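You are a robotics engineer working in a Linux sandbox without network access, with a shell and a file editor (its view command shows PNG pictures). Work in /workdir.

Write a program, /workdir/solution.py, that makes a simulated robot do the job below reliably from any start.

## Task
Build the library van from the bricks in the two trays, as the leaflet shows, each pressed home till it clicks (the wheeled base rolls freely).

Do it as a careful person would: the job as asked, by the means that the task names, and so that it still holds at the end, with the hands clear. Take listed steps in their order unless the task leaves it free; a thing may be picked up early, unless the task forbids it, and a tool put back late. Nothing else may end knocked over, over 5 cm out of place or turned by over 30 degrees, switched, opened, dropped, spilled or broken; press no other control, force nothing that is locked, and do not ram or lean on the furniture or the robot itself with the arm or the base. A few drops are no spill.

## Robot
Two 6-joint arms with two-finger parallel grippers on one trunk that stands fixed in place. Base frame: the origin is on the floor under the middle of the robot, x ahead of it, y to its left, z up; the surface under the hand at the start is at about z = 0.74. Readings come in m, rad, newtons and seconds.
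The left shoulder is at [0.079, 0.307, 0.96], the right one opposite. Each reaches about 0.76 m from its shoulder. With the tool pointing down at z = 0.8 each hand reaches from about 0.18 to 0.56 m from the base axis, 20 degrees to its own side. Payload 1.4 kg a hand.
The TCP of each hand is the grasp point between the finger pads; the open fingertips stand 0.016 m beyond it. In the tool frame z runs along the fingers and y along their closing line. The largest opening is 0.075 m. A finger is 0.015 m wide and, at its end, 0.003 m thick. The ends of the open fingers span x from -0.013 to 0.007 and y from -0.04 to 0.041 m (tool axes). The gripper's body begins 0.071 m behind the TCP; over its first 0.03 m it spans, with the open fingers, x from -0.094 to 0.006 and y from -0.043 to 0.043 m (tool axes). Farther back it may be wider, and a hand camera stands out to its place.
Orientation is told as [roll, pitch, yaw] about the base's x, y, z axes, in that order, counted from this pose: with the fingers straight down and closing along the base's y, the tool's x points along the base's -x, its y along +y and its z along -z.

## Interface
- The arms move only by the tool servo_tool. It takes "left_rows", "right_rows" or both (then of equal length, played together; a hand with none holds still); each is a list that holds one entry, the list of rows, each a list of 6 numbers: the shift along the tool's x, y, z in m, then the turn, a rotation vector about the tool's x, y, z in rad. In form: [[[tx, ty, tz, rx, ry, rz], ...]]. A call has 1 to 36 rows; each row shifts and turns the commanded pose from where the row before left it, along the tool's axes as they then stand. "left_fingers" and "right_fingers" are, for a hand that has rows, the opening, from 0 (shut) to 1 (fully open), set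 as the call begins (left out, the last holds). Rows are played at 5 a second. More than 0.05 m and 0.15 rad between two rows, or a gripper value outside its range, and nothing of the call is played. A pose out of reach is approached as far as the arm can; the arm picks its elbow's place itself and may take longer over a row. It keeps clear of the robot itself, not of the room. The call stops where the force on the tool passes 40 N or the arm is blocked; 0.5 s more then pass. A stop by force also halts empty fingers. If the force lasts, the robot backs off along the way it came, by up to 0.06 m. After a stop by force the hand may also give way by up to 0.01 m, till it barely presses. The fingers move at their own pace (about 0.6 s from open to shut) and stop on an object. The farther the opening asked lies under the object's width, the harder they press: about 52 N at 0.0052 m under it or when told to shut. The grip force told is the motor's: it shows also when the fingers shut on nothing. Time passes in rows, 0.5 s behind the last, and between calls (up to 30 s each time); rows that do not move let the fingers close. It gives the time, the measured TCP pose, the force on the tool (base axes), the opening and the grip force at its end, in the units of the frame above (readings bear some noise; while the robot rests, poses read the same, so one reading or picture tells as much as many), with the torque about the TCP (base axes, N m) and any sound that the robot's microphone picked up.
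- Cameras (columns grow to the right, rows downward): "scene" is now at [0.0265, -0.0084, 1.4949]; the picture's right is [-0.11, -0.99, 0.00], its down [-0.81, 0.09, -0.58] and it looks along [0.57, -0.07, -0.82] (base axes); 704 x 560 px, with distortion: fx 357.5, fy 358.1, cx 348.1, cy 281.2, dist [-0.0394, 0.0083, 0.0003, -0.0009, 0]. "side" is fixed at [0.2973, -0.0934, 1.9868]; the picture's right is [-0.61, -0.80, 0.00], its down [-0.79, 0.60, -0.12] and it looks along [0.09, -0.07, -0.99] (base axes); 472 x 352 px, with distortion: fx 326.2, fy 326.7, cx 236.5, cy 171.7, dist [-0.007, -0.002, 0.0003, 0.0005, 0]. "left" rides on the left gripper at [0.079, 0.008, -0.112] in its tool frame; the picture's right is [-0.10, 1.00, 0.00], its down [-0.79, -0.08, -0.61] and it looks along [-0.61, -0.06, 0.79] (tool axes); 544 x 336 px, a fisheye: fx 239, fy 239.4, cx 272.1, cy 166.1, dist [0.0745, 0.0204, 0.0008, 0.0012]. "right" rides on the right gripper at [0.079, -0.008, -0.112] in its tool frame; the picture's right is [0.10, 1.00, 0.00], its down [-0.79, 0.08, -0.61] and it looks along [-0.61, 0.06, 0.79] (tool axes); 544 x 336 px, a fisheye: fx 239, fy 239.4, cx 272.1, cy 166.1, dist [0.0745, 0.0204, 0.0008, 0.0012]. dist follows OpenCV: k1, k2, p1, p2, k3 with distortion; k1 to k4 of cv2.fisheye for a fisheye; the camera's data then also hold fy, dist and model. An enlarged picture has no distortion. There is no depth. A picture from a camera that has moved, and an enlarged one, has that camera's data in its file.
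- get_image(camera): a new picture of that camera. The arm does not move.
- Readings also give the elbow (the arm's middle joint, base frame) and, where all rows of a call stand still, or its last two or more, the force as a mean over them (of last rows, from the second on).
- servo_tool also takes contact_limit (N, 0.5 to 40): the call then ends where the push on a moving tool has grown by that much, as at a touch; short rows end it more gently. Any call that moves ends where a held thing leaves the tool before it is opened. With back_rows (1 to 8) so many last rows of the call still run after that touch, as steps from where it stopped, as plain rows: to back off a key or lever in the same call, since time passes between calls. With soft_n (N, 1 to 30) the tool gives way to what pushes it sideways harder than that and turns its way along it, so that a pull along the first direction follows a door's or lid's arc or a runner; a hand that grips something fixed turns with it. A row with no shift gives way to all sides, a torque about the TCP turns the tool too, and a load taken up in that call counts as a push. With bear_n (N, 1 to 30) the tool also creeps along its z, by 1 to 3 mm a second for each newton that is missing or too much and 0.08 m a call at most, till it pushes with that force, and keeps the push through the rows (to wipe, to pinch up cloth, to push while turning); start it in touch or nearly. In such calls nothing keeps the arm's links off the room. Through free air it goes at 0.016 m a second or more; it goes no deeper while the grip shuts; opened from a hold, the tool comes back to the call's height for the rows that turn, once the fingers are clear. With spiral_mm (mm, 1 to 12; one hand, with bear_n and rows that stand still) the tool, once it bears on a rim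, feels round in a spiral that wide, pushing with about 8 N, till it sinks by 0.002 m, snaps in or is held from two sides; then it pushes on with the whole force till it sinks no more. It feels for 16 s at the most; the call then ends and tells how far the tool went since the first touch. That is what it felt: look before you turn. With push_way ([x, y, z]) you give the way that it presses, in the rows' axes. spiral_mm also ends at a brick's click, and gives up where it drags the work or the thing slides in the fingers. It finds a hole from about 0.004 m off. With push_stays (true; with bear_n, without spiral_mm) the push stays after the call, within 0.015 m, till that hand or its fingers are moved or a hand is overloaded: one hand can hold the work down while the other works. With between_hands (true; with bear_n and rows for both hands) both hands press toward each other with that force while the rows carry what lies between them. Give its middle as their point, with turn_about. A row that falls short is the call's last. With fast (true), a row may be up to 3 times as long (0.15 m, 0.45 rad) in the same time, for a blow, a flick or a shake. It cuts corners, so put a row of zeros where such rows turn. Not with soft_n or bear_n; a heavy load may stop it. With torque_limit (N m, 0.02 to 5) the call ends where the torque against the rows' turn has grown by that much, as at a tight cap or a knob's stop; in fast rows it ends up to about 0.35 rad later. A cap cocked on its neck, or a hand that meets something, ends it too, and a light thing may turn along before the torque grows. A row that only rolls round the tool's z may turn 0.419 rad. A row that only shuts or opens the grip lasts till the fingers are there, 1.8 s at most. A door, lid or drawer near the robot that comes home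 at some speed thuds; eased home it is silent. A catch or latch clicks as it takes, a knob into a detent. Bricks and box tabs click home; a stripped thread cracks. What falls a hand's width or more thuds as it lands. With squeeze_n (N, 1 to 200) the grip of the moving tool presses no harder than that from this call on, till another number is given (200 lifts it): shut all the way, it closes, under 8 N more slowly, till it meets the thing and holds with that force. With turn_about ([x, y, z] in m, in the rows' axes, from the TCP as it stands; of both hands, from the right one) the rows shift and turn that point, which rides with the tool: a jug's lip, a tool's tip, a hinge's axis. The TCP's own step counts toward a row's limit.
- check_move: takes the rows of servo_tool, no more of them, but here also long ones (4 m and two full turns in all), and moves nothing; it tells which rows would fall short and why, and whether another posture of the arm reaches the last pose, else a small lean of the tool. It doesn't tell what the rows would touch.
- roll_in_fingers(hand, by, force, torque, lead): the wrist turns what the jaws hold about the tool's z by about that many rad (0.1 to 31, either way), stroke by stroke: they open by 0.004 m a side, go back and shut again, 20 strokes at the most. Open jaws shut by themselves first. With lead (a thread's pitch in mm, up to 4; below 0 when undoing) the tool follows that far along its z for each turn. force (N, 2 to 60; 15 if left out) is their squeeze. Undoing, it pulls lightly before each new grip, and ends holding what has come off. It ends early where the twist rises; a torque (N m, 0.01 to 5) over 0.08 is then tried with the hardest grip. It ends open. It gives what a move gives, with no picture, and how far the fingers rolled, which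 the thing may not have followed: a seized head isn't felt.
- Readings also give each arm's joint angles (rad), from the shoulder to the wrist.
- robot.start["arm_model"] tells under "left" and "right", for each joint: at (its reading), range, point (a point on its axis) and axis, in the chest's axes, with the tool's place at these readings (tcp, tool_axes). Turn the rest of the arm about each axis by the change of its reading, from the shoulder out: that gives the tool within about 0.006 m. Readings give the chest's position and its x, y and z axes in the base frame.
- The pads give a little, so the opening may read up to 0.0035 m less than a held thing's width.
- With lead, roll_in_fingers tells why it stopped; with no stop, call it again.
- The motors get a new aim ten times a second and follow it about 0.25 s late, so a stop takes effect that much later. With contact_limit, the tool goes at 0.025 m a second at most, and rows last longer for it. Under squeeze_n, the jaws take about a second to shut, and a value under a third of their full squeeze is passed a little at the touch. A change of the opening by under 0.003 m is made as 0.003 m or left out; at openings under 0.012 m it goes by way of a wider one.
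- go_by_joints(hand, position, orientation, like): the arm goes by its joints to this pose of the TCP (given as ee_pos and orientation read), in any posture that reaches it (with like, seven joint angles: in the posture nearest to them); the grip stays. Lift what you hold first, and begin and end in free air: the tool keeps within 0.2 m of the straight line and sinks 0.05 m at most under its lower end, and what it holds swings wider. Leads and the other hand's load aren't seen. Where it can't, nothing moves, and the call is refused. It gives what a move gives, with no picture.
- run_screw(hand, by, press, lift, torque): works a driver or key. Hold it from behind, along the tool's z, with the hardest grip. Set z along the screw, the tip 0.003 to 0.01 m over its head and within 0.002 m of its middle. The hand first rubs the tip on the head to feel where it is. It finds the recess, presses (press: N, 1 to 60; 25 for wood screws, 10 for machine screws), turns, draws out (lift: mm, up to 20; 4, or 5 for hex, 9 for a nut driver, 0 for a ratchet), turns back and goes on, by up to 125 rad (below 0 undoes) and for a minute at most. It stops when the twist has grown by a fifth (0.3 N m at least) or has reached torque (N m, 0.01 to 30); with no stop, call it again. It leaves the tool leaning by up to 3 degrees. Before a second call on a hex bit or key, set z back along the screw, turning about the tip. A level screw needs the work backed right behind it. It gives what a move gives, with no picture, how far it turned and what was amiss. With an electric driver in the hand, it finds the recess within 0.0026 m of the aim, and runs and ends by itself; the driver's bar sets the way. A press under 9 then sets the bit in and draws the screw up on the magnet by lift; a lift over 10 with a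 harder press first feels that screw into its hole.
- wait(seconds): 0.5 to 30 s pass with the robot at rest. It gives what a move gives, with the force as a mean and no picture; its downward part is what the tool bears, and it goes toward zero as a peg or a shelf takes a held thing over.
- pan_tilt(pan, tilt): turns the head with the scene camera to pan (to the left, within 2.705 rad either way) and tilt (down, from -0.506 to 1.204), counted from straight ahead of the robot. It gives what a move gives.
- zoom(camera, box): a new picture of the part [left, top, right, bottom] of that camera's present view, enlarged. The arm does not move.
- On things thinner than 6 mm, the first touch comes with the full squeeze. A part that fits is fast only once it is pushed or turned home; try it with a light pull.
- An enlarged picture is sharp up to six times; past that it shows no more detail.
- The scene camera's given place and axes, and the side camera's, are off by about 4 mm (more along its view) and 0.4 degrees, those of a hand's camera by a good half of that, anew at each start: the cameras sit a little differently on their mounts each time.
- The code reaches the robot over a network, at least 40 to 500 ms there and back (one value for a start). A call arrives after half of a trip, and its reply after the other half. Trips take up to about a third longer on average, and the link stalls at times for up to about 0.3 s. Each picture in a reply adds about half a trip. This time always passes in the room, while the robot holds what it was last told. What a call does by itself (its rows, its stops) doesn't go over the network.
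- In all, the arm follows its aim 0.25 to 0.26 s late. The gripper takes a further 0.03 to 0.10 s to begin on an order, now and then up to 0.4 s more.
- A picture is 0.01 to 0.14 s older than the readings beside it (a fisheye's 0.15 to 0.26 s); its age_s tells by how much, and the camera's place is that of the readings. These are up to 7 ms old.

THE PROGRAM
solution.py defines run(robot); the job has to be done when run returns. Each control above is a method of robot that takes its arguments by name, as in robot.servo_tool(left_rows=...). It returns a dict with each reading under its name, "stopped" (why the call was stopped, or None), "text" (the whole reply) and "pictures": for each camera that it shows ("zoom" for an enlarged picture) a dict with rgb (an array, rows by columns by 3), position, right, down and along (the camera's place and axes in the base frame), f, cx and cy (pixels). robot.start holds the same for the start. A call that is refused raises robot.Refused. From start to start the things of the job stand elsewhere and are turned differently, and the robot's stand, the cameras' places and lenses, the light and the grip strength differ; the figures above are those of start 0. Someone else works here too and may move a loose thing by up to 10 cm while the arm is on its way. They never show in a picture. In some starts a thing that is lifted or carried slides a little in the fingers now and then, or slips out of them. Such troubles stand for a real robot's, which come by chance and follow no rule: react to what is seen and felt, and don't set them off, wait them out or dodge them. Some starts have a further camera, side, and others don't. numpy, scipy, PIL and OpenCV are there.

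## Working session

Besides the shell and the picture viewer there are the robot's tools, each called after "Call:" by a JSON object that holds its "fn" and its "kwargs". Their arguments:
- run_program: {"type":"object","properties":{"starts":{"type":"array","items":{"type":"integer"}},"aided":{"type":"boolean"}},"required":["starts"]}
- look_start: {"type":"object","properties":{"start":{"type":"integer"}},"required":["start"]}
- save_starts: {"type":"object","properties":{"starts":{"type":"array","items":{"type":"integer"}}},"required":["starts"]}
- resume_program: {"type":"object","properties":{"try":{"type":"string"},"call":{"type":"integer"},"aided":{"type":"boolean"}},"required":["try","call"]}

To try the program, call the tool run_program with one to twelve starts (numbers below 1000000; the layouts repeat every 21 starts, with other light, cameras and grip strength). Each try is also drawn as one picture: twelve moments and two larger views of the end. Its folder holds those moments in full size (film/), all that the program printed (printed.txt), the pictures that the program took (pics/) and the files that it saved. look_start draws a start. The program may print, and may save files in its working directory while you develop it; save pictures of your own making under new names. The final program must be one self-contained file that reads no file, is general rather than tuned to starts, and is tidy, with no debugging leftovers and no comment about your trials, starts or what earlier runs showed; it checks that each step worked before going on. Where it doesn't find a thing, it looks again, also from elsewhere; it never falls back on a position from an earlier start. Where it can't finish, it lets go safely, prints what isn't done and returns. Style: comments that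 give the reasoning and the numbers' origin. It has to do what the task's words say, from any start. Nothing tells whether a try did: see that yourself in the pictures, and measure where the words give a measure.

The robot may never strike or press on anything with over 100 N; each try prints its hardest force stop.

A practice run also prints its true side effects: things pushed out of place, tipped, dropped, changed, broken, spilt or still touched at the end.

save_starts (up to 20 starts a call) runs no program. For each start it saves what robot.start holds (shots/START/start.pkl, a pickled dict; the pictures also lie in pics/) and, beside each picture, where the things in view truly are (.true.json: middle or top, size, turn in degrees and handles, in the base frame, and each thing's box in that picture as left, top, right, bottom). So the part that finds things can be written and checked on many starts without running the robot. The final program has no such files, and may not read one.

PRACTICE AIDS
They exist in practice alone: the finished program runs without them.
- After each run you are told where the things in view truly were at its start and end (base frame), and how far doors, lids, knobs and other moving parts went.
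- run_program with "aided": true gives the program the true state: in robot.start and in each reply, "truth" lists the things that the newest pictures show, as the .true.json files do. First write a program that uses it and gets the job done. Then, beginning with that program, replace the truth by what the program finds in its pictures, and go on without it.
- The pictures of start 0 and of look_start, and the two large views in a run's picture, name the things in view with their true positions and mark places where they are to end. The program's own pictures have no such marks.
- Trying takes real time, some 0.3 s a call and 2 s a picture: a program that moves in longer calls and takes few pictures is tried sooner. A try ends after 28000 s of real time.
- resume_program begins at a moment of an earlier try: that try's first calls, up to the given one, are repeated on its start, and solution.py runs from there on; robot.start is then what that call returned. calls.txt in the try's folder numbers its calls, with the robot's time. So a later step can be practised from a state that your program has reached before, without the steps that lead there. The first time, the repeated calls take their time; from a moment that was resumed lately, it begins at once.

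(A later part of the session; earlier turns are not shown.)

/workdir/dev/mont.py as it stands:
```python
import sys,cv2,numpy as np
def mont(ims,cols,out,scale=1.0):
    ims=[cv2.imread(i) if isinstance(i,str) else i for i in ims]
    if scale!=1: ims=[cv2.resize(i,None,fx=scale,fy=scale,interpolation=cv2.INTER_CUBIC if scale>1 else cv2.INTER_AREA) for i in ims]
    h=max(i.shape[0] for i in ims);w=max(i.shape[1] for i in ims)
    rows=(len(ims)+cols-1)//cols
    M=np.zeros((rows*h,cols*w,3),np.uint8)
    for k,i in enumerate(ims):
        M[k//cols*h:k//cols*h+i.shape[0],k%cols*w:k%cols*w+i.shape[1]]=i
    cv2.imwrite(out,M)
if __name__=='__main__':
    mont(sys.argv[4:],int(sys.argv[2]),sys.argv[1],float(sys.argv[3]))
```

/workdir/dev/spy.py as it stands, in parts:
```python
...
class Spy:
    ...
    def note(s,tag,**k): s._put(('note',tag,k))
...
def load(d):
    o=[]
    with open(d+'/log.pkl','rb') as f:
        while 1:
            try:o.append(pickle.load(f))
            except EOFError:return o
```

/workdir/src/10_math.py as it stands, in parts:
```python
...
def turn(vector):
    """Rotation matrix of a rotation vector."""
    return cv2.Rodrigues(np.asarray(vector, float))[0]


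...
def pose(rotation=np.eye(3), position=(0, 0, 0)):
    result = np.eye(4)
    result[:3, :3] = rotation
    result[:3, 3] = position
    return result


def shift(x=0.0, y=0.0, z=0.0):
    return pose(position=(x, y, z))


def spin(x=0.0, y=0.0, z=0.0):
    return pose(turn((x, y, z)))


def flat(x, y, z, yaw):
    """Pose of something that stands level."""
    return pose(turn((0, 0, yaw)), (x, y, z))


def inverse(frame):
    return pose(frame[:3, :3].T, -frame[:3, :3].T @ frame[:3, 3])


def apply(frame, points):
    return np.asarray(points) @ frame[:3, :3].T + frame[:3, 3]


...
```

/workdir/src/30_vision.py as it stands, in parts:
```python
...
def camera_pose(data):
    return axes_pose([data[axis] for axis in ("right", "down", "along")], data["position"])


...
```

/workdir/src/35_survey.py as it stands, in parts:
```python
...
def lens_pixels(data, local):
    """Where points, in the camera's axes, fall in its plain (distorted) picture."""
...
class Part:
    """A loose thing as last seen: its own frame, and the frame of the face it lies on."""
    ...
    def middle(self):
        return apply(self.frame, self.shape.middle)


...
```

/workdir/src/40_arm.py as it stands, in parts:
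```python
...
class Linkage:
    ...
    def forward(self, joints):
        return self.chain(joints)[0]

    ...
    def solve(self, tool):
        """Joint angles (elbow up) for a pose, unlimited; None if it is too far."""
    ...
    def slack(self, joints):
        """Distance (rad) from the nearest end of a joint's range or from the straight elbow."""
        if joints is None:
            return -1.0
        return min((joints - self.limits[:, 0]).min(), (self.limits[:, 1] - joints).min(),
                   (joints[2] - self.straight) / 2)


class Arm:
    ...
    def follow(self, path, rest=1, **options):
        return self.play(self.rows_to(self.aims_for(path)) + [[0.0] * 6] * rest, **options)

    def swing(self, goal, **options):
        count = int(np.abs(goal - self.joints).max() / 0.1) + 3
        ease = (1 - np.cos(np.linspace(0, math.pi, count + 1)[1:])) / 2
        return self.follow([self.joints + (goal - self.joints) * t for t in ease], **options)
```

```bash
cd /workdir && cat src/35_survey.py dev/e4.py dev/lib.py dev/spy.py dev/util.py dev/s2.py
```

```text
# ---------------------------------------------------------------------------
# Finding the things on the table with the scene camera
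# ---------------------------------------------------------------------------

TABLE = 0.74                        # height of the table, as the task gives it
TRAY_FLOOR, TRAY_RIM_TOP, TRAY_RIM = 6 * MM, 13 * MM, 6 * MM
AREA = ((0.20, -0.68), (0.78, 0.68))    # all that the two arms can reach of the table

# Hue (degrees) of each plastic with the table as grey, and the least saturation:
# the warm ones have to stand out from the wood of the trays' rims.
HUES = {"red": (2, 0.65), "orange": (24, 0.7), "yellow": (41, 0.7), "green": (139, 0.45),
        "teal": (176, 0.35), "blue": (219, 0.5), "purple": (268, 0.4)}


def lens_pixels(data, local):
    """Where points, in the camera's axes, fall in its plain (distorted) picture."""
    local = np.asarray(local, float)
    off_axis = np.hypot(local[..., 0], local[..., 1]) + 1e-9
    if data["model"] == "fisheye":
        radius, terms = np.arctan2(off_axis, local[..., 2]), data["dist"]
    else:
        radius, terms = off_axis / local[..., 2], data["dist"][:2]
    radius = radius * (1 + sum(k * radius ** (2 * i + 2) for i, k in enumerate(terms)))
    return local[..., :2] * (radius / off_axis)[..., None] * (data["f"], data["fy"]) + (data["cx"], data["cy"])


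def stitch(tiles):
    """Enlarged pictures of one camera at rest as one picture, blended where they overlap."""
    f = float(np.median([tile["f"] for tile in tiles]))
    corners = np.array([(-tile["cx"] / tile["f"], -tile["cy"] / tile["f"]) for tile in tiles]) * f
    extents = np.array([np.array(tile["rgb"].shape[1::-1]) * f / tile["f"] for tile in tiles])
    origin = corners.min(0)
    size = tuple(int(n) for n in (corners + extents).max(0) - origin)
    total, weight = np.zeros(size[::-1] + (3,), np.float32), np.zeros(size[::-1], np.float32)
    for tile, corner in zip(tiles, corners):
        place = np.c_[np.eye(2) * f / tile["f"], corner - origin]
        inward = [np.minimum(np.arange(n), np.arange(n)[::-1]) for n in tile["rgb"].shape[:2]]
        share = cv2.warpAffine(np.minimum.outer(*inward).astype(np.float32), place, size)
        total += share[..., None] * cv2.warpAffine(tile["rgb"].astype(np.float32), place, size,
                                                   flags=cv2.INTER_CUBIC, borderMode=cv2.BORDER_REPLICATE)
        weight += share
    rgb = (total / (weight[..., None] + 1e-6)).clip(0, 255).astype(np.uint8)
    return dict(tiles[0], rgb=rgb, f=f, cx=-origin[0], cy=-origin[1])


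def disc(diameter):
    return cv2.getStructuringElement(cv2.MORPH_ELLIPSE, (int(diameter) | 1,) * 2)


def morph(mask, operation, diameter):
    return cv2.morphologyEx(mask.astype(np.uint8), operation, disc(diameter)) > 0


def table_grey(colours):
    """The table's colour among colours from the table and the trays: their less red half."""
    colours = colours.reshape(-1, 3)
    redness = colours[:, 0] / (colours.sum(1) + 1)
    return np.median(colours[redness <= np.median(redness)], 0)


def hue_saturation_value(image, grey):
    return cv2.split(cv2.cvtColor((image / grey).astype(np.float32), cv2.COLOR_RGB2HSV))


def hue_gap(hue, other):
    return np.abs((hue - other + 180) % 360 - 180)


def colour_masks(image, grey):
    hue, saturation, value = hue_saturation_value(image, grey)
    nearest = np.argmin([hue_gap(hue, h) for h, _ in HUES.values()], 0)
    masks = {name: (nearest == i) & (hue_gap(hue, h) < 25) & (saturation > least) & (value > 0.2)
             for i, (name, (h, least)) in enumerate(HUES.items())}
    masks["black"] = (value < 0.33) & ~np.any(list(masks.values()), 0)
    return masks


class Furniture:
    """The table's front edge, the trays and the leaflet, from a plain scene picture."""

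    STEP = 2 * MM

    def __init__(self, data):
        xs, ys = np.arange(0.14, 0.92, self.STEP), np.arange(-0.7, 0.7, self.STEP)
        self.origin = np.array([xs[0], ys[0]])
        x, y = np.meshgrid(xs, ys, indexing="ij")

        def from_above(height):
            local = apply(inverse(camera_pose(data)), np.dstack([x, y, np.full_like(x, height)]))
            return cv2.remap(cv2.GaussianBlur(data["rgb"].astype(np.float32), (0, 0), 0.7),
                             lens_pixels(data, local).astype(np.float32), None, cv2.INTER_LINEAR)

        view = from_above(TABLE)
        grey = table_grey(view[(x > 0.32) & (x < 0.66) & (np.abs(y) < 0.45)])
        hue, saturation, value = hue_saturation_value(view, grey)
        # The floor and the table's edge band are wood: walk from the robot until the wood ends.
        wood = (saturation > 0.25) | (value < 0.5)
        self.front = float(xs[np.argmax(wood[:, np.abs(ys) < 0.3].mean(1) < 0.35)])

        # The leaflet is the one wide thing behind the parts that is brighter than the table.
        paper = morph((value > 1.08 * np.median(value[(x > 0.6) & (np.abs(y) < 0.4) & (x < 0.7)]))
                      & (x > 0.6) & (np.abs(y) < 0.42) & (saturation < 0.25) & (hue_gap(hue, 350) > 25),
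                      cv2.MORPH_CLOSE, 5)
        self.leaflet = self.near_edge(paper)

        hue, saturation, value = hue_saturation_value(from_above(TABLE + TRAY_RIM_TOP), grey)
        tray = ((hue_gap(hue, 350) < 25) & (saturation > 0.08) | (hue_gap(hue, 30) < 20) & (saturation > 0.25))
        tray = morph(tray & (x > self.front + 0.02) & (x < 0.8), cv2.MORPH_CLOSE, 3)
        self.trays = [self.rectangle_in(tray & (side * y > -0.05)) for side in (1, -1)]
        self.trays = [tray for tray in self.trays if tray is not None]

    def largest(self, mask, narrowest):
        """Outline points (base frame) of the largest patch, without holes and narrow outgrowths."""
        filled = np.zeros(mask.shape, np.uint8)
        cv2.drawContours(filled, cv2.findContours(mask.astype(np.uint8), cv2.RETR_EXTERNAL,
                                                  cv2.CHAIN_APPROX_NONE)[0], -1, 1, -1)
        outlines = cv2.findContours(morph(filled, cv2.MORPH_OPEN, narrowest / self.STEP).astype(np.uint8),
                                    cv2.RETR_EXTERNAL, cv2.CHAIN_APPROX_NONE)[0]
        if not outlines:
            return None
        return max(outlines, key=cv2.contourArea)[:, 0, ::-1] * self.STEP + self.origin

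    def near_edge(self, mask):
        """The two ends of the leaflet's foot."""
        outline = self.largest(mask, 0.05)
        if outline is None:
            return None
        ys = np.linspace(outline[:, 1].min() + 0.06, outline[:, 1].max() - 0.06, 15)
        xs = np.array([outline[np.abs(outline[:, 1] - y) < 2 * self.STEP, 0].min() for y in ys])
        slope = np.median((xs[7:] - xs[:-7]) / (ys[7:] - ys[:-7]))
        ends = np.array([outline[:, 1].min(), outline[:, 1].max()])
        return np.c_[np.median(xs - slope * ys) + slope * ends, ends]

    def rectangle_in(self, mask):
        """Pose and half sizes of a tray. Medians of its sides ignore bricks that touch it."""
        outline = self.largest(mask, 0.06)
        if outline is None:
            return None
        middle = (outline.min(0) + outline.max(0)) / 2

        def sides(yaw):
            local = (outline - middle) @ turn((0, 0, yaw))[:2, :2]
            axis = np.abs(local / np.abs(local).max(0)).argmax(1)
            groups = [local[(axis == a) & (sign * local[:, a] > 0), a] for a in (0, 1) for sign in (-1, 1)]
            places = np.array([np.median(group) for group in groups])
            return sum(np.minimum(np.abs(g - p), 4 * MM).sum() for g, p in zip(groups, places)), places

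        yaw = min(np.arange(-45, 45, 0.5) * DEG, key=lambda yaw: sides(yaw)[0])
        places = sides(yaw)[1].reshape(2, 2)
        return flat(*middle, TABLE, yaw) @ shift(*places.mean(1)), np.ptp(places, axis=1) / 2 + self.STEP / 2

    def level(self, point):
        """Height of what lies under this point: the table or a tray's floor."""
        inside = any((np.abs(apply(inverse(frame), np.r_[point[:2], TABLE])[:2]) < half).all()
                     for frame, half in self.trays)
        return TABLE + inside * TRAY_FLOOR


def silhouette(picture, shape, frame, grow=0):
    """Mask of the picture that the shape covers."""
    mask = np.zeros(picture.rgb.shape[:2], np.uint8)
    for hull in shape.solids.hulls:
        outline = cv2.convexHull(np.rint(picture.project(apply(frame, hull))[0]).astype(np.int32))
        cv2.fillConvexPoly(mask, outline, 1)
        if grow:
            cv2.polylines(mask, [outline], True, 1, 2 * grow)
    return mask > 0


class Part:
    """A loose thing as last seen: its own frame, and the frame of the face it lies on."""

    def __init__(self, kind, colour, frame, score=0.0, evidence=0.0):
        self.kind, self.colour, self.frame = kind, colour, frame
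        self.score, self.evidence = score, evidence
        self.shape = SHAPES[kind]

    def __str__(self):
        return f"{self.colour} {self.kind}"

    @property
    def middle(self):
        return apply(self.frame, self.shape.middle)


# Yaws that differ to the eye: sloped bricks have a front, the round one has no yaw.
def distinct_yaws(kind):
    if kind == "round 1x1":
        return [0.0]
    small = max(SHAPES[kind].high - SHAPES[kind].low) < 0.05
    return np.arange(0, 360 if kind.startswith("slope") else 180, 9 if small else 4 if kind == "base" else 6) * DEG


ON_A_LEVEL = (0.01, 0.01, 0.0005, 0.005, 0.005, 0.2)


def best_match(picture, mask, colour, kinds, pixel, reach, furniture):
    """The kind and pose that explain most edges around a pixel of a colour's mask."""
    found = []
    for kind in kinds:
        shape = SHAPES[kind]
        level = furniture.level(picture.on_level(pixel, TABLE + TRAY_FLOOR + shape.middle[2]))
        x, y, _ = picture.on_level(pixel, level + shape.middle[2])
        guesses = [flat(x, y, level, yaw) for yaw in distinct_yaws(kind)]
        for _, guess in search(picture, shape, guesses, reach, cell=1.3 * MM)[:3]:
            fit = refine(picture, shape, guess, ON_A_LEVEL, 2.5 * MM)
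            if fit.count:
                filled = mask[silhouette(picture, shape, fit.frame)].mean()
                # Edges found count for a model and edges missed against it, so a
                # small part does not win by fitting a piece of a large one.
                evidence = fit.count * (fit.score * min(1.0, filled / 0.8) - 0.2)
                found.append(Part(kind, colour, fit.frame, fit.score, evidence))
    return max(found, key=lambda part: part.evidence, default=None)


def find_parts(picture, furniture, wanted):
    """All that looks like one of the wanted (colour, kind) pairs, the clearest first."""
    columns, rows = np.meshgrid(*(np.arange(n, dtype=np.float32) for n in picture.size))
    x, y, _ = cv2.split(picture.on_level(np.dstack([columns, rows]), TABLE + 0.02))
    area = (x > furniture.front - 0.01) & (x < AREA[1][0]) & (np.abs(y) < AREA[1][1])
    grey = table_grey(picture.smooth[area & (x > 0.32) & (x < 0.66) & (np.abs(y) < 0.45)][::50])
    masks = colour_masks(picture.smooth, grey)
    # White parts hardly differ from the table in colour, but they are full of edges.
    hue, saturation, value = hue_saturation_value(picture.smooth, grey)
    coloured = np.any(list(masks.values()), 0) | (saturation > 0.28)
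    steep = np.sqrt((picture.slopes[0] ** 2 + picture.slopes[1] ** 2).mean(2)) > 1.3 * picture.faint
    edgy = morph(steep & ~morph(coloured, cv2.MORPH_DILATE, 9), cv2.MORPH_CLOSE, 19)
    masks["white"] = morph(edgy, cv2.MORPH_OPEN, 9)
    masks["black"] = morph(morph(masks["black"], cv2.MORPH_CLOSE, 9), cv2.MORPH_OPEN, 15)

    parts = []
    for colour in {colour for colour, _ in wanted}:
        kinds = sorted({kind for c, kind in wanted if c == colour})
        matching = masks[colour] if colour != "white" else ~coloured & (value > 0.6)
        count, labels, boxes, _ = cv2.connectedComponentsWithStats(
            morph(masks[colour] & area, cv2.MORPH_OPEN, 3).astype(np.uint8))
        for label in range(1, count):
            left, top, width, height, _ = boxes[label]
            # Work on a cut-out: the whole picture would be slow.
            corner = np.maximum((left - 90, top - 90), 0)
            cut = np.s_[corner[1]:top + height + 90, corner[0]:left + width + 90]
            rest = labels[cut] == label
            scale = picture.scale_at(picture.on_level((left, top), TABLE))
            least = (2500 if colour == "black" else 110) * (MM * scale) ** 2
            if rest.sum() < least or max(width, height) > 0.26 * scale:
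                continue
            detail = picture.cut_out(cut)
            while rest.sum() >= least:
                spots = np.argwhere(rest)[:, ::-1]
                reach = max(8 * MM, np.ptp(spots, axis=0).max() / 2 / scale - 12 * MM)
                part = best_match(detail, matching[cut], colour, kinds,
                                  (spots.min(0) + spots.max(0)) / 2, min(reach, 0.07), furniture)
                if part is None or part.evidence < 5:
                    break
                covered = silhouette(detail, part.shape, part.frame, grow=4)
                if (rest & covered).sum() < least / 2:
                    break
                parts.append(part)
                rest = morph(rest & ~covered, cv2.MORPH_OPEN, 7)
    return sorted(parts, key=lambda part: -part.evidence)

import sys; sys.path.insert(0,'/workdir/dev')
from lib import *; from spy import Spy
def tool(p,yaw,tilt=0): return pose(turn((0,0,yaw))@turn((0,-tilt,0))@FINGERS_DOWN,p)
def run(robot):
    robot=Spy(robot)
    A={h:Arm(robot,h) for h in('left','right')}
    cam={h:inverse(A[h].link.forward(A[h].joints))@axes_pose([robot.start['pictures'][h][k] for k in('right','down','along')],robot.start['pictures'][h]['position']) for h in A}
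    def go(h,T,**k):
        q=A[h].link.solve(T)
        if A[h].link.slack(q)<0.02: print('unreach',h,T[:3,3]); return False
        r=A[h].swing(q,**k);print(h,(A[h].joints-q)*1e3,r['stopped']); return True
    def look(h,p,half,tag):
        c=apply(inverse(A[h].link.forward(A[h].joints)@cam[h]),p);r=np.hypot(c[0],c[1]);t=math.atan2(r,c[2]);td=t*(1+.0745*t*t)
        u,v=272+239*td*c[0]/r,166+239*td*c[1]/r
        v=min(max(v,half),336-half)
        robot.note('look',h=h,p=p,tag_=tag,q=A[h].joints)
        robot.zoom(camera=h,box=[int(u-half),int(v-half),int(u+half),int(v+half)])
    park=np.array([-.5,-.1,1.62,1.3,1.57,0])
    A['left'].swing(park)
    for tag,p,views in (('base',(.611,-.098,.76),((0.2,.5,-.09),(0.9,.5,-.09),(0.1,.7,-.06))),('slope24',(.401,-.141,.75),((0,0,-.02),(1.9,0,-.02),(.4,.6,-.03))),('win14',(.526,-.212,.76),((0,.2,-.04),(.8,.2,-.04),(0,.6,-.04))),('win12',(.425,.003,.76),((2.2,0,-.03),(.3,.2,-.03))),('purple',(.352,-.217,.75),((0,0,-.02),(1,.4,-.02)))):
        for yaw,tilt,back in views:
            T=tool(np.array(p)+(back*math.cos(yaw)*.5,back*math.sin(yaw)*.5,.06),yaw,tilt)
            if go('right',T): look('right',p,80 if tag=='base' else 50,tag)
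    go('right',tool((.62,-.15,.93),.3,1.25))
    for b in([180,0,290,110],[270,0,380,110],[150,0,400,200]): robot.zoom(camera='right',box=b)
    A['right'].swing(park)
    for tag,p,views in (('plate34',(.495,.02,.745),((-.5,.3,-.03),)),('slope22',(.47,.10,.755),((0,.2,-.02),(-1.4,.2,-.02))),('round',(.585,.43,.75),((.2,.5,-.03),)),('rim',(.37,.33,.75),((0,.3,-.03),(-1.2,.5,-.03))),('brick24',(.625,.245,.755),((0,.5,-.05),))):
        for yaw,tilt,back in views:
            T=tool(np.array(p)+(back*math.cos(yaw)*.5,back*math.sin(yaw)*.5,.06),yaw,tilt)
            if go('left',T): look('left',p,55,tag)
    # the right gripper from the side, seen by the left camera
    go('left',tool((.30,.16,.98),-1.57,.75))
    for yaw in (0,1.57):
        go('right',tool((.33,-.06,.93),yaw,0),fingers=.04)
        look('left',np.array([.33,-.06,.96]),75,'grip')
        look('left',np.array([.33,-.06,.93]),40,'grip')
import glob as _g
for _f in sorted(_g.glob('/workdir/src/*.py')): exec(compile(open(_f).read(),_f,'exec'))
np.set_printoptions(precision=3,suppress=True,linewidth=170)
"""dev only: logs every call and reply"""
import pickle,time,numpy as np
class Spy:
    def __init__(s,robot):
        s._r=robot;s.start=robot.start;s.Refused=robot.Refused;s.log=[];s._f=open('log.pkl','ab');s.n=0
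        s._put(('start',{},s._strip(robot.start)))
    def _strip(s,r):
        o={k:v for k,v in r.items() if k!='pictures'}
        o['pictures']={c:{k:v for k,v in p.items() if k!='rgb'} for c,p in r.get('pictures',{}).items()}
        return o
    def _put(s,x): pickle.dump(x,s._f);s._f.flush()
    def note(s,tag,**k): s._put(('note',tag,k))
    def __getattr__(s,name):
        f=getattr(s._r,name)
        def g(**k):
            s.n+=1
            r=f(**k);s._put((name,k,s._strip(r)));return r
        return g
def load(d):
    o=[]
    with open(d+'/log.pkl','rb') as f:
        while 1:
            try:o.append(pickle.load(f))
            except EOFError:return o
import glob,json,os
from lib import *
import lib
from spy import load
from mont import mont
def picdata(png):
    d=json.load(open(png[:-4]+'.json'));d['rgb']=cv2.imread(png)[:,:,::-1].copy();return d
def draw(pic,items,screens=None,im=None,up=1):
    im=cv2.resize(pic.rgb[:,:,::-1].copy(),None,fx=up,fy=up,interpolation=cv2.INTER_CUBIC) if im is None else im
    for k,(shape,frame) in enumerate(items):
        e=visible_edges(pic,shape,frame,screens)
        for u in pic.project(apply(frame,e[:,:3]))[0]:
            cv2.circle(im,(int(((u[0]+.5)*up-.5)*16),int(((u[1]+.5)*up-.5)*16)),14,[(0,0,255),(255,0,255),(255,100,0)][k%3],-1,cv2.LINE_AA,4)
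    return im
def txt(im,s,p=(4,16),c=(0,0,0)):
    cv2.putText(im,s,p,0,.5,(255,255,255),3,cv2.LINE_AA);cv2.putText(im,s,p,0,.5,c,1,cv2.LINE_AA);return im
def ts(T): 
    t=twist_of(T);return np.r_[t[:3]*1e3,t[3:]/DEG].round(2)
import sys,time,pickle,collections; sys.path.insert(0,'/workdir/dev')
from util import *
W=[('black','base')]+[('teal','brick 2x4')]*3+[('teal','slope 2x4')]+[(c,'brick 1x2') for c in('red','yellow','blue','green','purple','orange')]+[('white','window 1x2')]*2+[('white','window 1x4')]*2+[('teal','plate 2x4')]*2+[('white','plate 3x4')]+[('yellow','slope 2x2')]*2+[('orange','round 1x1')]
ims=[]
for s in (0,1,3,5,6,8):
    t=time.time()
    fu=Furniture(picdata(sorted(glob.glob(f'runs/005_start{s}/pics/*_scene.png'))[1]))
    print(s,'front %.3f'%fu.front,'leaflet',fu.leaflet.ravel(),[(T[:2,3],round(yaw_of(T)/DEG,1),h) for T,h in fu.trays])
    pic=Picture(stitch([picdata(f) for f in sorted(glob.glob(f'runs/005_start{s}/pics/*_zoom.png'))[:8]]))
    P=find_parts(pic,fu,W)
    c=collections.Counter((p.colour,p.kind) for p in P);w=collections.Counter(W)
    print('  %.1fs'%(time.time()-t),'missing',dict(w-c),'extra',dict(c-w),' '.join('%s%s:%.2f/%d'%(p.colour[0],p.kind[0]+p.kind[-3::2],p.score,p.evidence) for p in P))
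    th={}
    for f in glob.glob(f'shots/{s}/pics/*.true.json'):
        for t in json.load(open(f))['things']: th[(t['name'],tuple(t['centre']))]=t
    e=np.array([min((p.middle-t['centre'] for p in P),key=np.linalg.norm) for t in th.values()])*1e3
    print('  err',e.mean(0),e.std(0),abs(e-e.mean(0)).max(0))
    im=draw(pic,[(p.shape,p.frame) for p in P])
    for T,h in fu.trays: cv2.polylines(im,[pic.project(apply(T,[(a*h[0],b*h[1],TRAY_RIM_TOP) for a,b in((1,1),(1,-1),(-1,-1),(-1,1))]))[0].astype(np.int32)],True,(255,0,0))
    cv2.polylines(im,[pic.project(np.c_[fu.leaflet,[.74,.74]])[0].astype(np.int32),pic.project(np.array([(fu.front,y,.74) for y in(-.5,.5)]))[0].astype(np.int32)],False,(255,0,0),2)
    ims.append(im[150:1000,150:2350])
mont([ims[2],ims[5]],1,'dev/m1.png',.8)
```

View /workdir/start0/pics/000_scene.png

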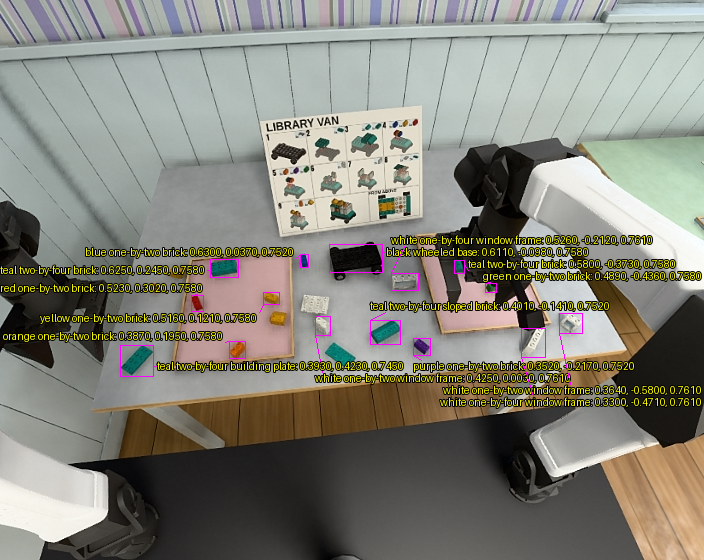

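```bash
cd /workdir && ls runs/006_start0/pics | head -80 && cat runs/006_start0/printed.txt | head -50; cat start0/pics/000_scene.true.json 2>/dev/null | head -c 2500; ls start0/pics shots/0/pics
```

```text
000_left.json
000_left.png
000_right.json
000_right.png
000_scene.json
000_scene.png
000_side.json
000_side.png
004_zoom.json
004_zoom.png
006_zoom.json
006_zoom.png
009_zoom.json
009_zoom.png
011_zoom.json
011_zoom.png
014_zoom.json
014_zoom.png
017_zoom.json
017_zoom.png
019_zoom.json
019_zoom.png
022_zoom.json
022_zoom.png
024_zoom.json
024_zoom.png
027_zoom.json
027_zoom.png
030_zoom.json
030_zoom.png
032_zoom.json
032_zoom.png
035_zoom.json
035_zoom.png
037_zoom.json
037_zoom.png
038_zoom.json
038_zoom.png
040_zoom.json
040_zoom.png
044_zoom.json
044_zoom.png
047_zoom.json
047_zoom.png
050_zoom.json
050_zoom.png
053_zoom.json
053_zoom.png
055_zoom.json
055_zoom.png
058_zoom.json
058_zoom.png
061_zoom.json
061_zoom.png
065_zoom.json
065_zoom.png
066_zoom.json
066_zoom.png
069_zoom.json
069_zoom.png
070_zoom.json
070_zoom.png
right [-2.353  1.461 -4.107  8.487 -0.496 -4.08 ] None
right [-2.101 -1.704  2.667 -9.379  2.9    3.781] None
right [-1.342  1.77  -6.15  10.763 -2.083 -1.832] None
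right [-1.135 -1.065 -5.343 -4.126 -4.797 -3.2  ] None
right [ 0.051 -4.728 -4.372  3.589  2.177  2.986] None
right [-3.104 -8.205 -3.398  5.594  0.721 -2.295] None
right [-2.691  0.558 -1.558 -5.067  2.53  -2.044] None
right [ -1.38    5.299 -10.464   3.502  -4.216   3.03 ] None
right [ 0.082 -1.918 -7.002  8.762 -0.969 -0.016] None
right [-1.446 -2.396  2.698 -8.811 -6.823  1.489] None
right [-3.958  2.084 -4.994  5.189 -1.685  1.105] None
right [-1.432 -7.267 -2.354  1.087 -3.8   -3.497] None
right [ -1.526 -11.691  -1.054   2.437  -1.445   4.308] None
right [ 1.862 -2.495  5.05   7.525  6.439  2.001] None
left [ 7.77  -3.232  1.774  1.109  1.895  5.127] None
left [-1.853 -0.041 -1.543 -4.745  3.884 -2.957] None
left [ 1.896  0.201 -3.629 -4.116 -4.067 -0.677] None
left [-5.426 -1.321 -1.112  4.401  1.92  -0.239] None
left [ 2.682 -9.784  2.072 -2.361 -2.3    0.089] None
left [-2.25   9.173 -2.713 -7.824 -0.318  0.749] None
left [ 2.095 -3.436  1.019 -1.672  1.507  2.465] None
left [  0.447 -16.152  -0.811  -9.592   4.432   2.317] None
right [ 1.263  2.937  2.734 -4.203 -8.792  5.199] None
right [-2.577 -4.286 -3.758 -6.481  2.18  -1.641] None
shots/0/pics:
000_left.json
000_left.png
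000_left.true.json
000_right.json
000_right.png
000_right.true.json
000_scene.json
000_scene.png
000_scene.true.json
000_side.json
000_side.png
000_side.true.json

start0/pics:
000_left.json
000_left.png
000_right.json
000_right.png
000_scene.json
000_scene.png
000_side.json
000_side.png
```

```bash
cd /workdir && python3 dev/mont.py dev/m1.png 3 1.0 runs/006_start0/pics/037_zoom.png runs/006_start0/pics/038_zoom.png runs/006_start0/pics/040_zoom.png && python3 dev/mont.py dev/m2.png 4 0.8 runs/006_start0/pics/0{04,09,11,19,24,30,65,66,69,70,47,50}_zoom.png
```

```text
(no output)
```

View /workdir/dev/m1.png

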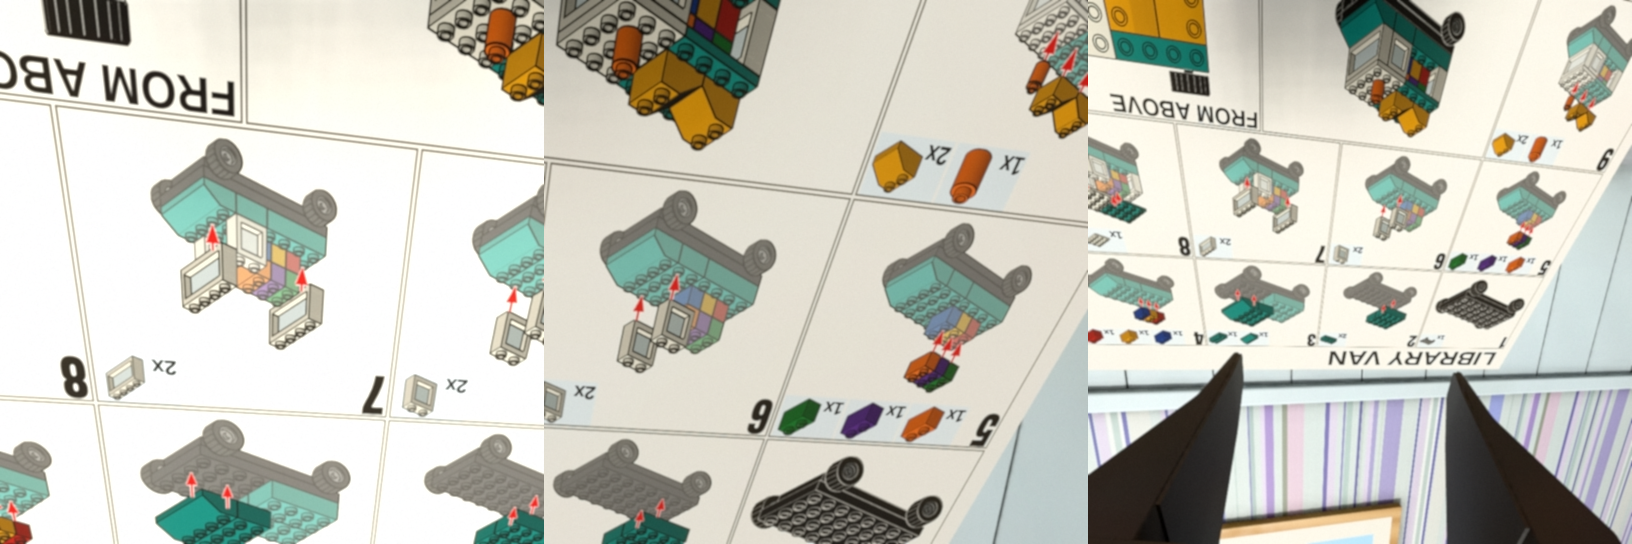

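View /workdir/dev/m2.png

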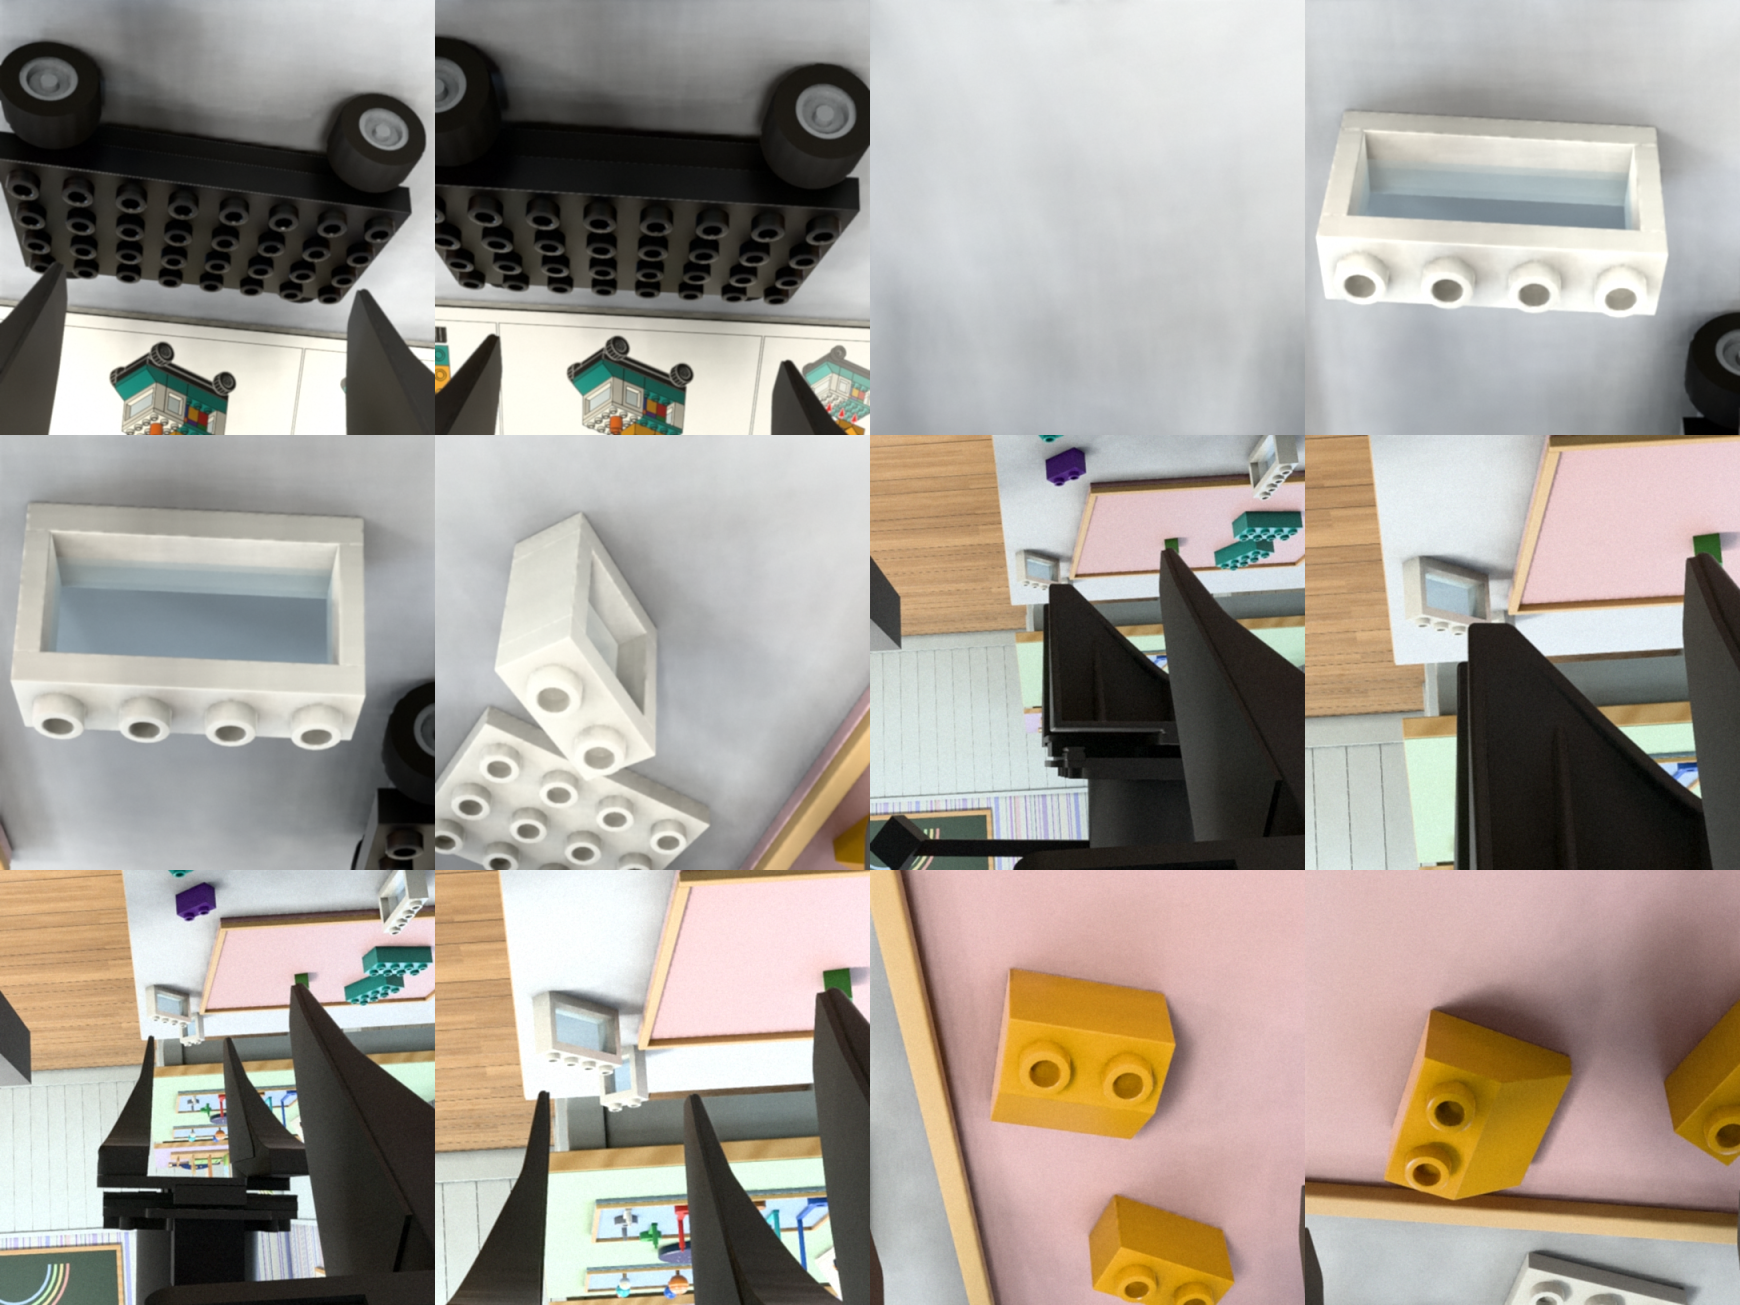

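```bash
cd /workdir && python3 - <<'E'
import json
d=json.load(open('shots/0/pics/000_scene.true.json'));print(d.keys());print(d['things'][:3])
print(json.load(open('shots/0/pics/000_right.json')))
import glob
for s in (2,5,7,9,10,11):
    th={}
    for f in glob.glob(f'shots/{s}/pics/*.true.json'):
        for t in json.load(open(f))['things']: th[(t['name'],tuple(t['centre']))]=t
    print(s,[(t['name'].replace('-by-','x')[:26],t['centre'][:2],t.get('turn',t.get('turn_deg'))) for t in th.values() if 'base' in t['name'] or 'two-by-four brick' in t['name']])
E
cat dev/c1.py
```

```text
dict_keys(['time_s', 'things'])
[{'name': 'black wheeled base', 'centre': [0.611, -0.098, 0.758], 'size': [0.128, 0.09, 0.036], 'yaw': 94.0, 'tilt': 0, 'foot_top_z': [0.74, 0.776], 'box': [329, 244, 382, 272]}, {'name': 'teal two-by-four brick', 'centre': [0.582, -0.46, 0.758], 'size': [0.064, 0.032, 0.023], 'yaw': 59.0, 'tilt': 0, 'foot_top_z': [0.746, 0.769]}, {'name': 'teal two-by-four brick', 'centre': [0.58, -0.373, 0.758], 'size': [0.064, 0.032, 0.023], 'yaw': -9.0, 'tilt': 0, 'foot_top_z': [0.746, 0.769], 'box': [454, 260, 464, 273]}]
{'position': [0.2267, -0.2602, 1.1138], 'right': [-0.1006, 0.9949, -0.012], 'down': [0.7856, 0.0869, 0.6126], 'along': [0.6105, 0.0522, -0.7904], 'f': 239.0, 'cx': 272.1, 'cy': 166.1, 'fy': 239.4, 'dist': [0.0745, 0.0204, 0.0008, 0.0012], 'model': 'fisheye', 'age_s': 0.218}
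2 [('black wheeled base', [0.463, 0.006], None), ('teal twoxfour brick', [0.54, -0.123], None), ('teal twoxfour brick', [0.298, -0.518], None), ('teal twoxfour brick', [0.653, -0.009], None)]
5 [('black wheeled base', [0.598, 0.042], None), ('teal twoxfour brick', [0.647, -0.069], None), ('teal twoxfour brick', [0.433, 0.101], None), ('teal twoxfour brick', [0.354, 0.174], None)]
7 [('black wheeled base', [0.509, -0.059], None), ('teal twoxfour brick', [0.452, -0.501], None), ('teal twoxfour brick', [0.485, -0.335], None), ('teal twoxfour brick', [0.379, 0.197], None)]
9 [('black wheeled base', [0.498, 0.054], None), ('teal twoxfour brick', [0.521, -0.1], None), ('teal twoxfour brick', [0.588, -0.358], None), ('teal twoxfour brick', [0.461, 0.329], None)]
10 [('black wheeled base', [0.525, 0.053], None), ('teal twoxfour brick', [0.582, -0.355], None), ('teal twoxfour brick', [0.5, -0.435], None), ('teal twoxfour brick', [0.367, -0.011], None)]
11 [('black wheeled base', [0.58, -0.123], None), ('teal twoxfour brick', [0.59, -0.433], None), ('teal twoxfour brick', [0.509, -0.321], None), ('teal twoxfour brick', [0.412, -0.028], None)]
import sys,time,pickle; sys.path.insert(0,'/workdir/dev')
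from util import *
F=sorted(glob.glob('runs/006_start0/pics/*_zoom.png'))
L=[(0,'base',(.611,-.098,.74),94),(1,'base',(.611,-.098,.74),94),(2,'base',(.611,-.098,.74),94),(6,'window 1x4',(.526,-.212,.74),90),(7,'window 1x4',(.526,-.212,.74),90),(8,'window 1x4',(.526,-.212,.74),90),
(9,'window 1x2',(.425,.003,.74),48),(10,'window 1x2',(.425,.003,.74),48),(11,'brick 1x2',(.352,-.217,.74),-141),(12,'brick 1x2',(.352,-.217,.74),-141),(16,'plate 3x4',(.495,.02,.74),None),(17,'slope 2x2',(.47,.10,.746),None),(18,'slope 2x2',(.47,.10,.746),None),(19,'round 1x1',(.585,.43,.74),0),(22,'brick 2x4',(.625,.245,.746),-83)]
ims=[];out=[]
for i,n,p,yaw in L:
    pic=Picture(picdata(F[i]));S=SHAPES[n];t=time.time()
    ys=np.arange(0,360,5) if yaw is None else yaw+np.arange(-8,9,4)
    m=search(pic,S,[flat(p[0],p[1],p[2]+dz,y*DEG) for y in ys for dz in(-.008,0,.008)],.03)
    fs=[refine(pic,S,g[1],[.01]*3+[.1]*3,3*MM) for g in m[:4]]
    fs=[refine(pic,S,f.frame,[.01]*3+[.1]*3,1.5*MM) for f in fs]
    f=max(fs,key=lambda f:f.score)
    print(n,'%.2f'%m[0][0],np.array([f.score for f in fs]),f.count,ts(inverse(flat(*p,0))@f.frame@spin(z=-yaw_of(f.frame))),'%.1f'%(yaw_of(f.frame)/DEG),'%.2fs'%(time.time()-t))
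    ims.append(draw(pic,[(S,f.frame)]));out.append((F[i],n,f.frame))
pickle.dump(out,open('dev/c1.pkl','wb'))
mont([ims[i] for i in(0,1,2,4,5,7,8,10,12,13,14,11)],4,'dev/m1.png',.8)
```

```bash
cd /workdir && cat > dev/h.py <<'E'
from lib import *
from spy import Spy
KIND={'wheeled base':'base','two-by-four brick':'brick 2x4','one-by-two brick':'brick 1x2','two-by-four building plate':'plate 2x4','two-by-four sloped brick':'slope 2x4','one-by-two window frame':'window 1x2','one-by-four window frame':'window 1x4'}
def truth_parts(things):
    out=[]
    for t in things:
        c,n=t['name'].split(' ',1)
        if n in KIND: out.append(Part(KIND[n],c,flat(t['centre'][0],t['centre'][1],t['foot_top_z'][0],t['yaw']*DEG)))
    return out
def tool(p,yaw,tilt=0): return pose(turn((0,0,yaw))@turn((0,-tilt,0))@FINGERS_DOWN,p)
PARK=np.array([-.5,-.1,1.62,1.3,1.57,0])
E
cat > dev/e5.py <<'E'
import sys; sys.path.insert(0,'/workdir/dev')
from h import *
def run(robot):
    robot=Spy(robot)
    A={h:Arm(robot,h) for h in('left','right')}
    cam={h:inverse(A[h].link.forward(A[h].joints))@camera_pose(robot.start['pictures'][h]) for h in A}
    lens={h:robot.start['pictures'][h] for h in A}
    for h in A: A[h].swing(PARK)
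    robot.pan_tilt(pan=0,tilt=1.0)
    P=truth_parts(robot.get_image(camera='scene')['truth'])
    def look(h,p,half,tag):
        u,v=lens_pixels(lens[h],apply(inverse(A[h].link.forward(A[h].joints)@cam[h]),p.middle))
        v=min(max(v,half),336-half)
        r=robot.zoom(camera=h,box=[int(u-half),int(v-half),int(u+half),int(v+half)])
        robot.note('look',h=h,kind=p.kind,frame=p.frame,tag_=tag,q=A[h].joints,aim=A[h].aim,n=robot.n,idx=P.index(p))
    rng=np.random.default_rng(1)
    for h,s in (('left',1),('right',-1)):
        a=A[h]
        C=[p for p in P if p.kind in('brick 2x4','window 1x4','plate 2x4','slope 2x4') and s*p.middle[1]>-.1 and np.hypot(p.middle[0]-.06,p.middle[1]-.3*s)<.6]
        C=C[:3]
        for k,p in enumerate(C):
            az=math.atan2(p.middle[1]-.3*s,p.middle[0]-.06);n=0
            for _ in range(200):
                yaw=az+rng.uniform(-1.8,1.8);tilt=rng.uniform(-.2,.6)
                T=tool(p.middle+(0,0,.02),yaw,tilt)@spin(x=rng.uniform(-.3,.3))@shift(z=-rng.uniform(.02,.05))
                q=a.link.solve(T)
                if a.link.slack(q)<.06 or T[0,3]>.62 or apply(T,(-.09,0,-.07))[2]<.81: continue
                a.swing(q);look(h,p,60,'view');n+=1
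                if n==7: break
            if k==0:
                q=a.link.solve(tool(p.middle+(0,0,.045),az+.3,.1))
                if a.link.slack(q)>.05:
                    a.swing(q)
                    for j in range(6):
                        for d in (1,-1):
                            e=np.eye(6)[j]*d*(.04 if j in(1,2) else .07)
                            a.follow([q+e*t for t in (.3,.7,1,1,.7,.4,.15,0)]);look(h,p,60,f'lash{j}{d:+d}')
            a.swing(a.link.solve(shift(z=.06)@a.link.forward(a.joints)) if a.link.slack(a.link.solve(shift(z=.06)@a.link.forward(a.joints)))>0 else a.joints)
        a.swing(PARK)
E
cp dev/e5.py solution.py
```

```text
(no output)
```

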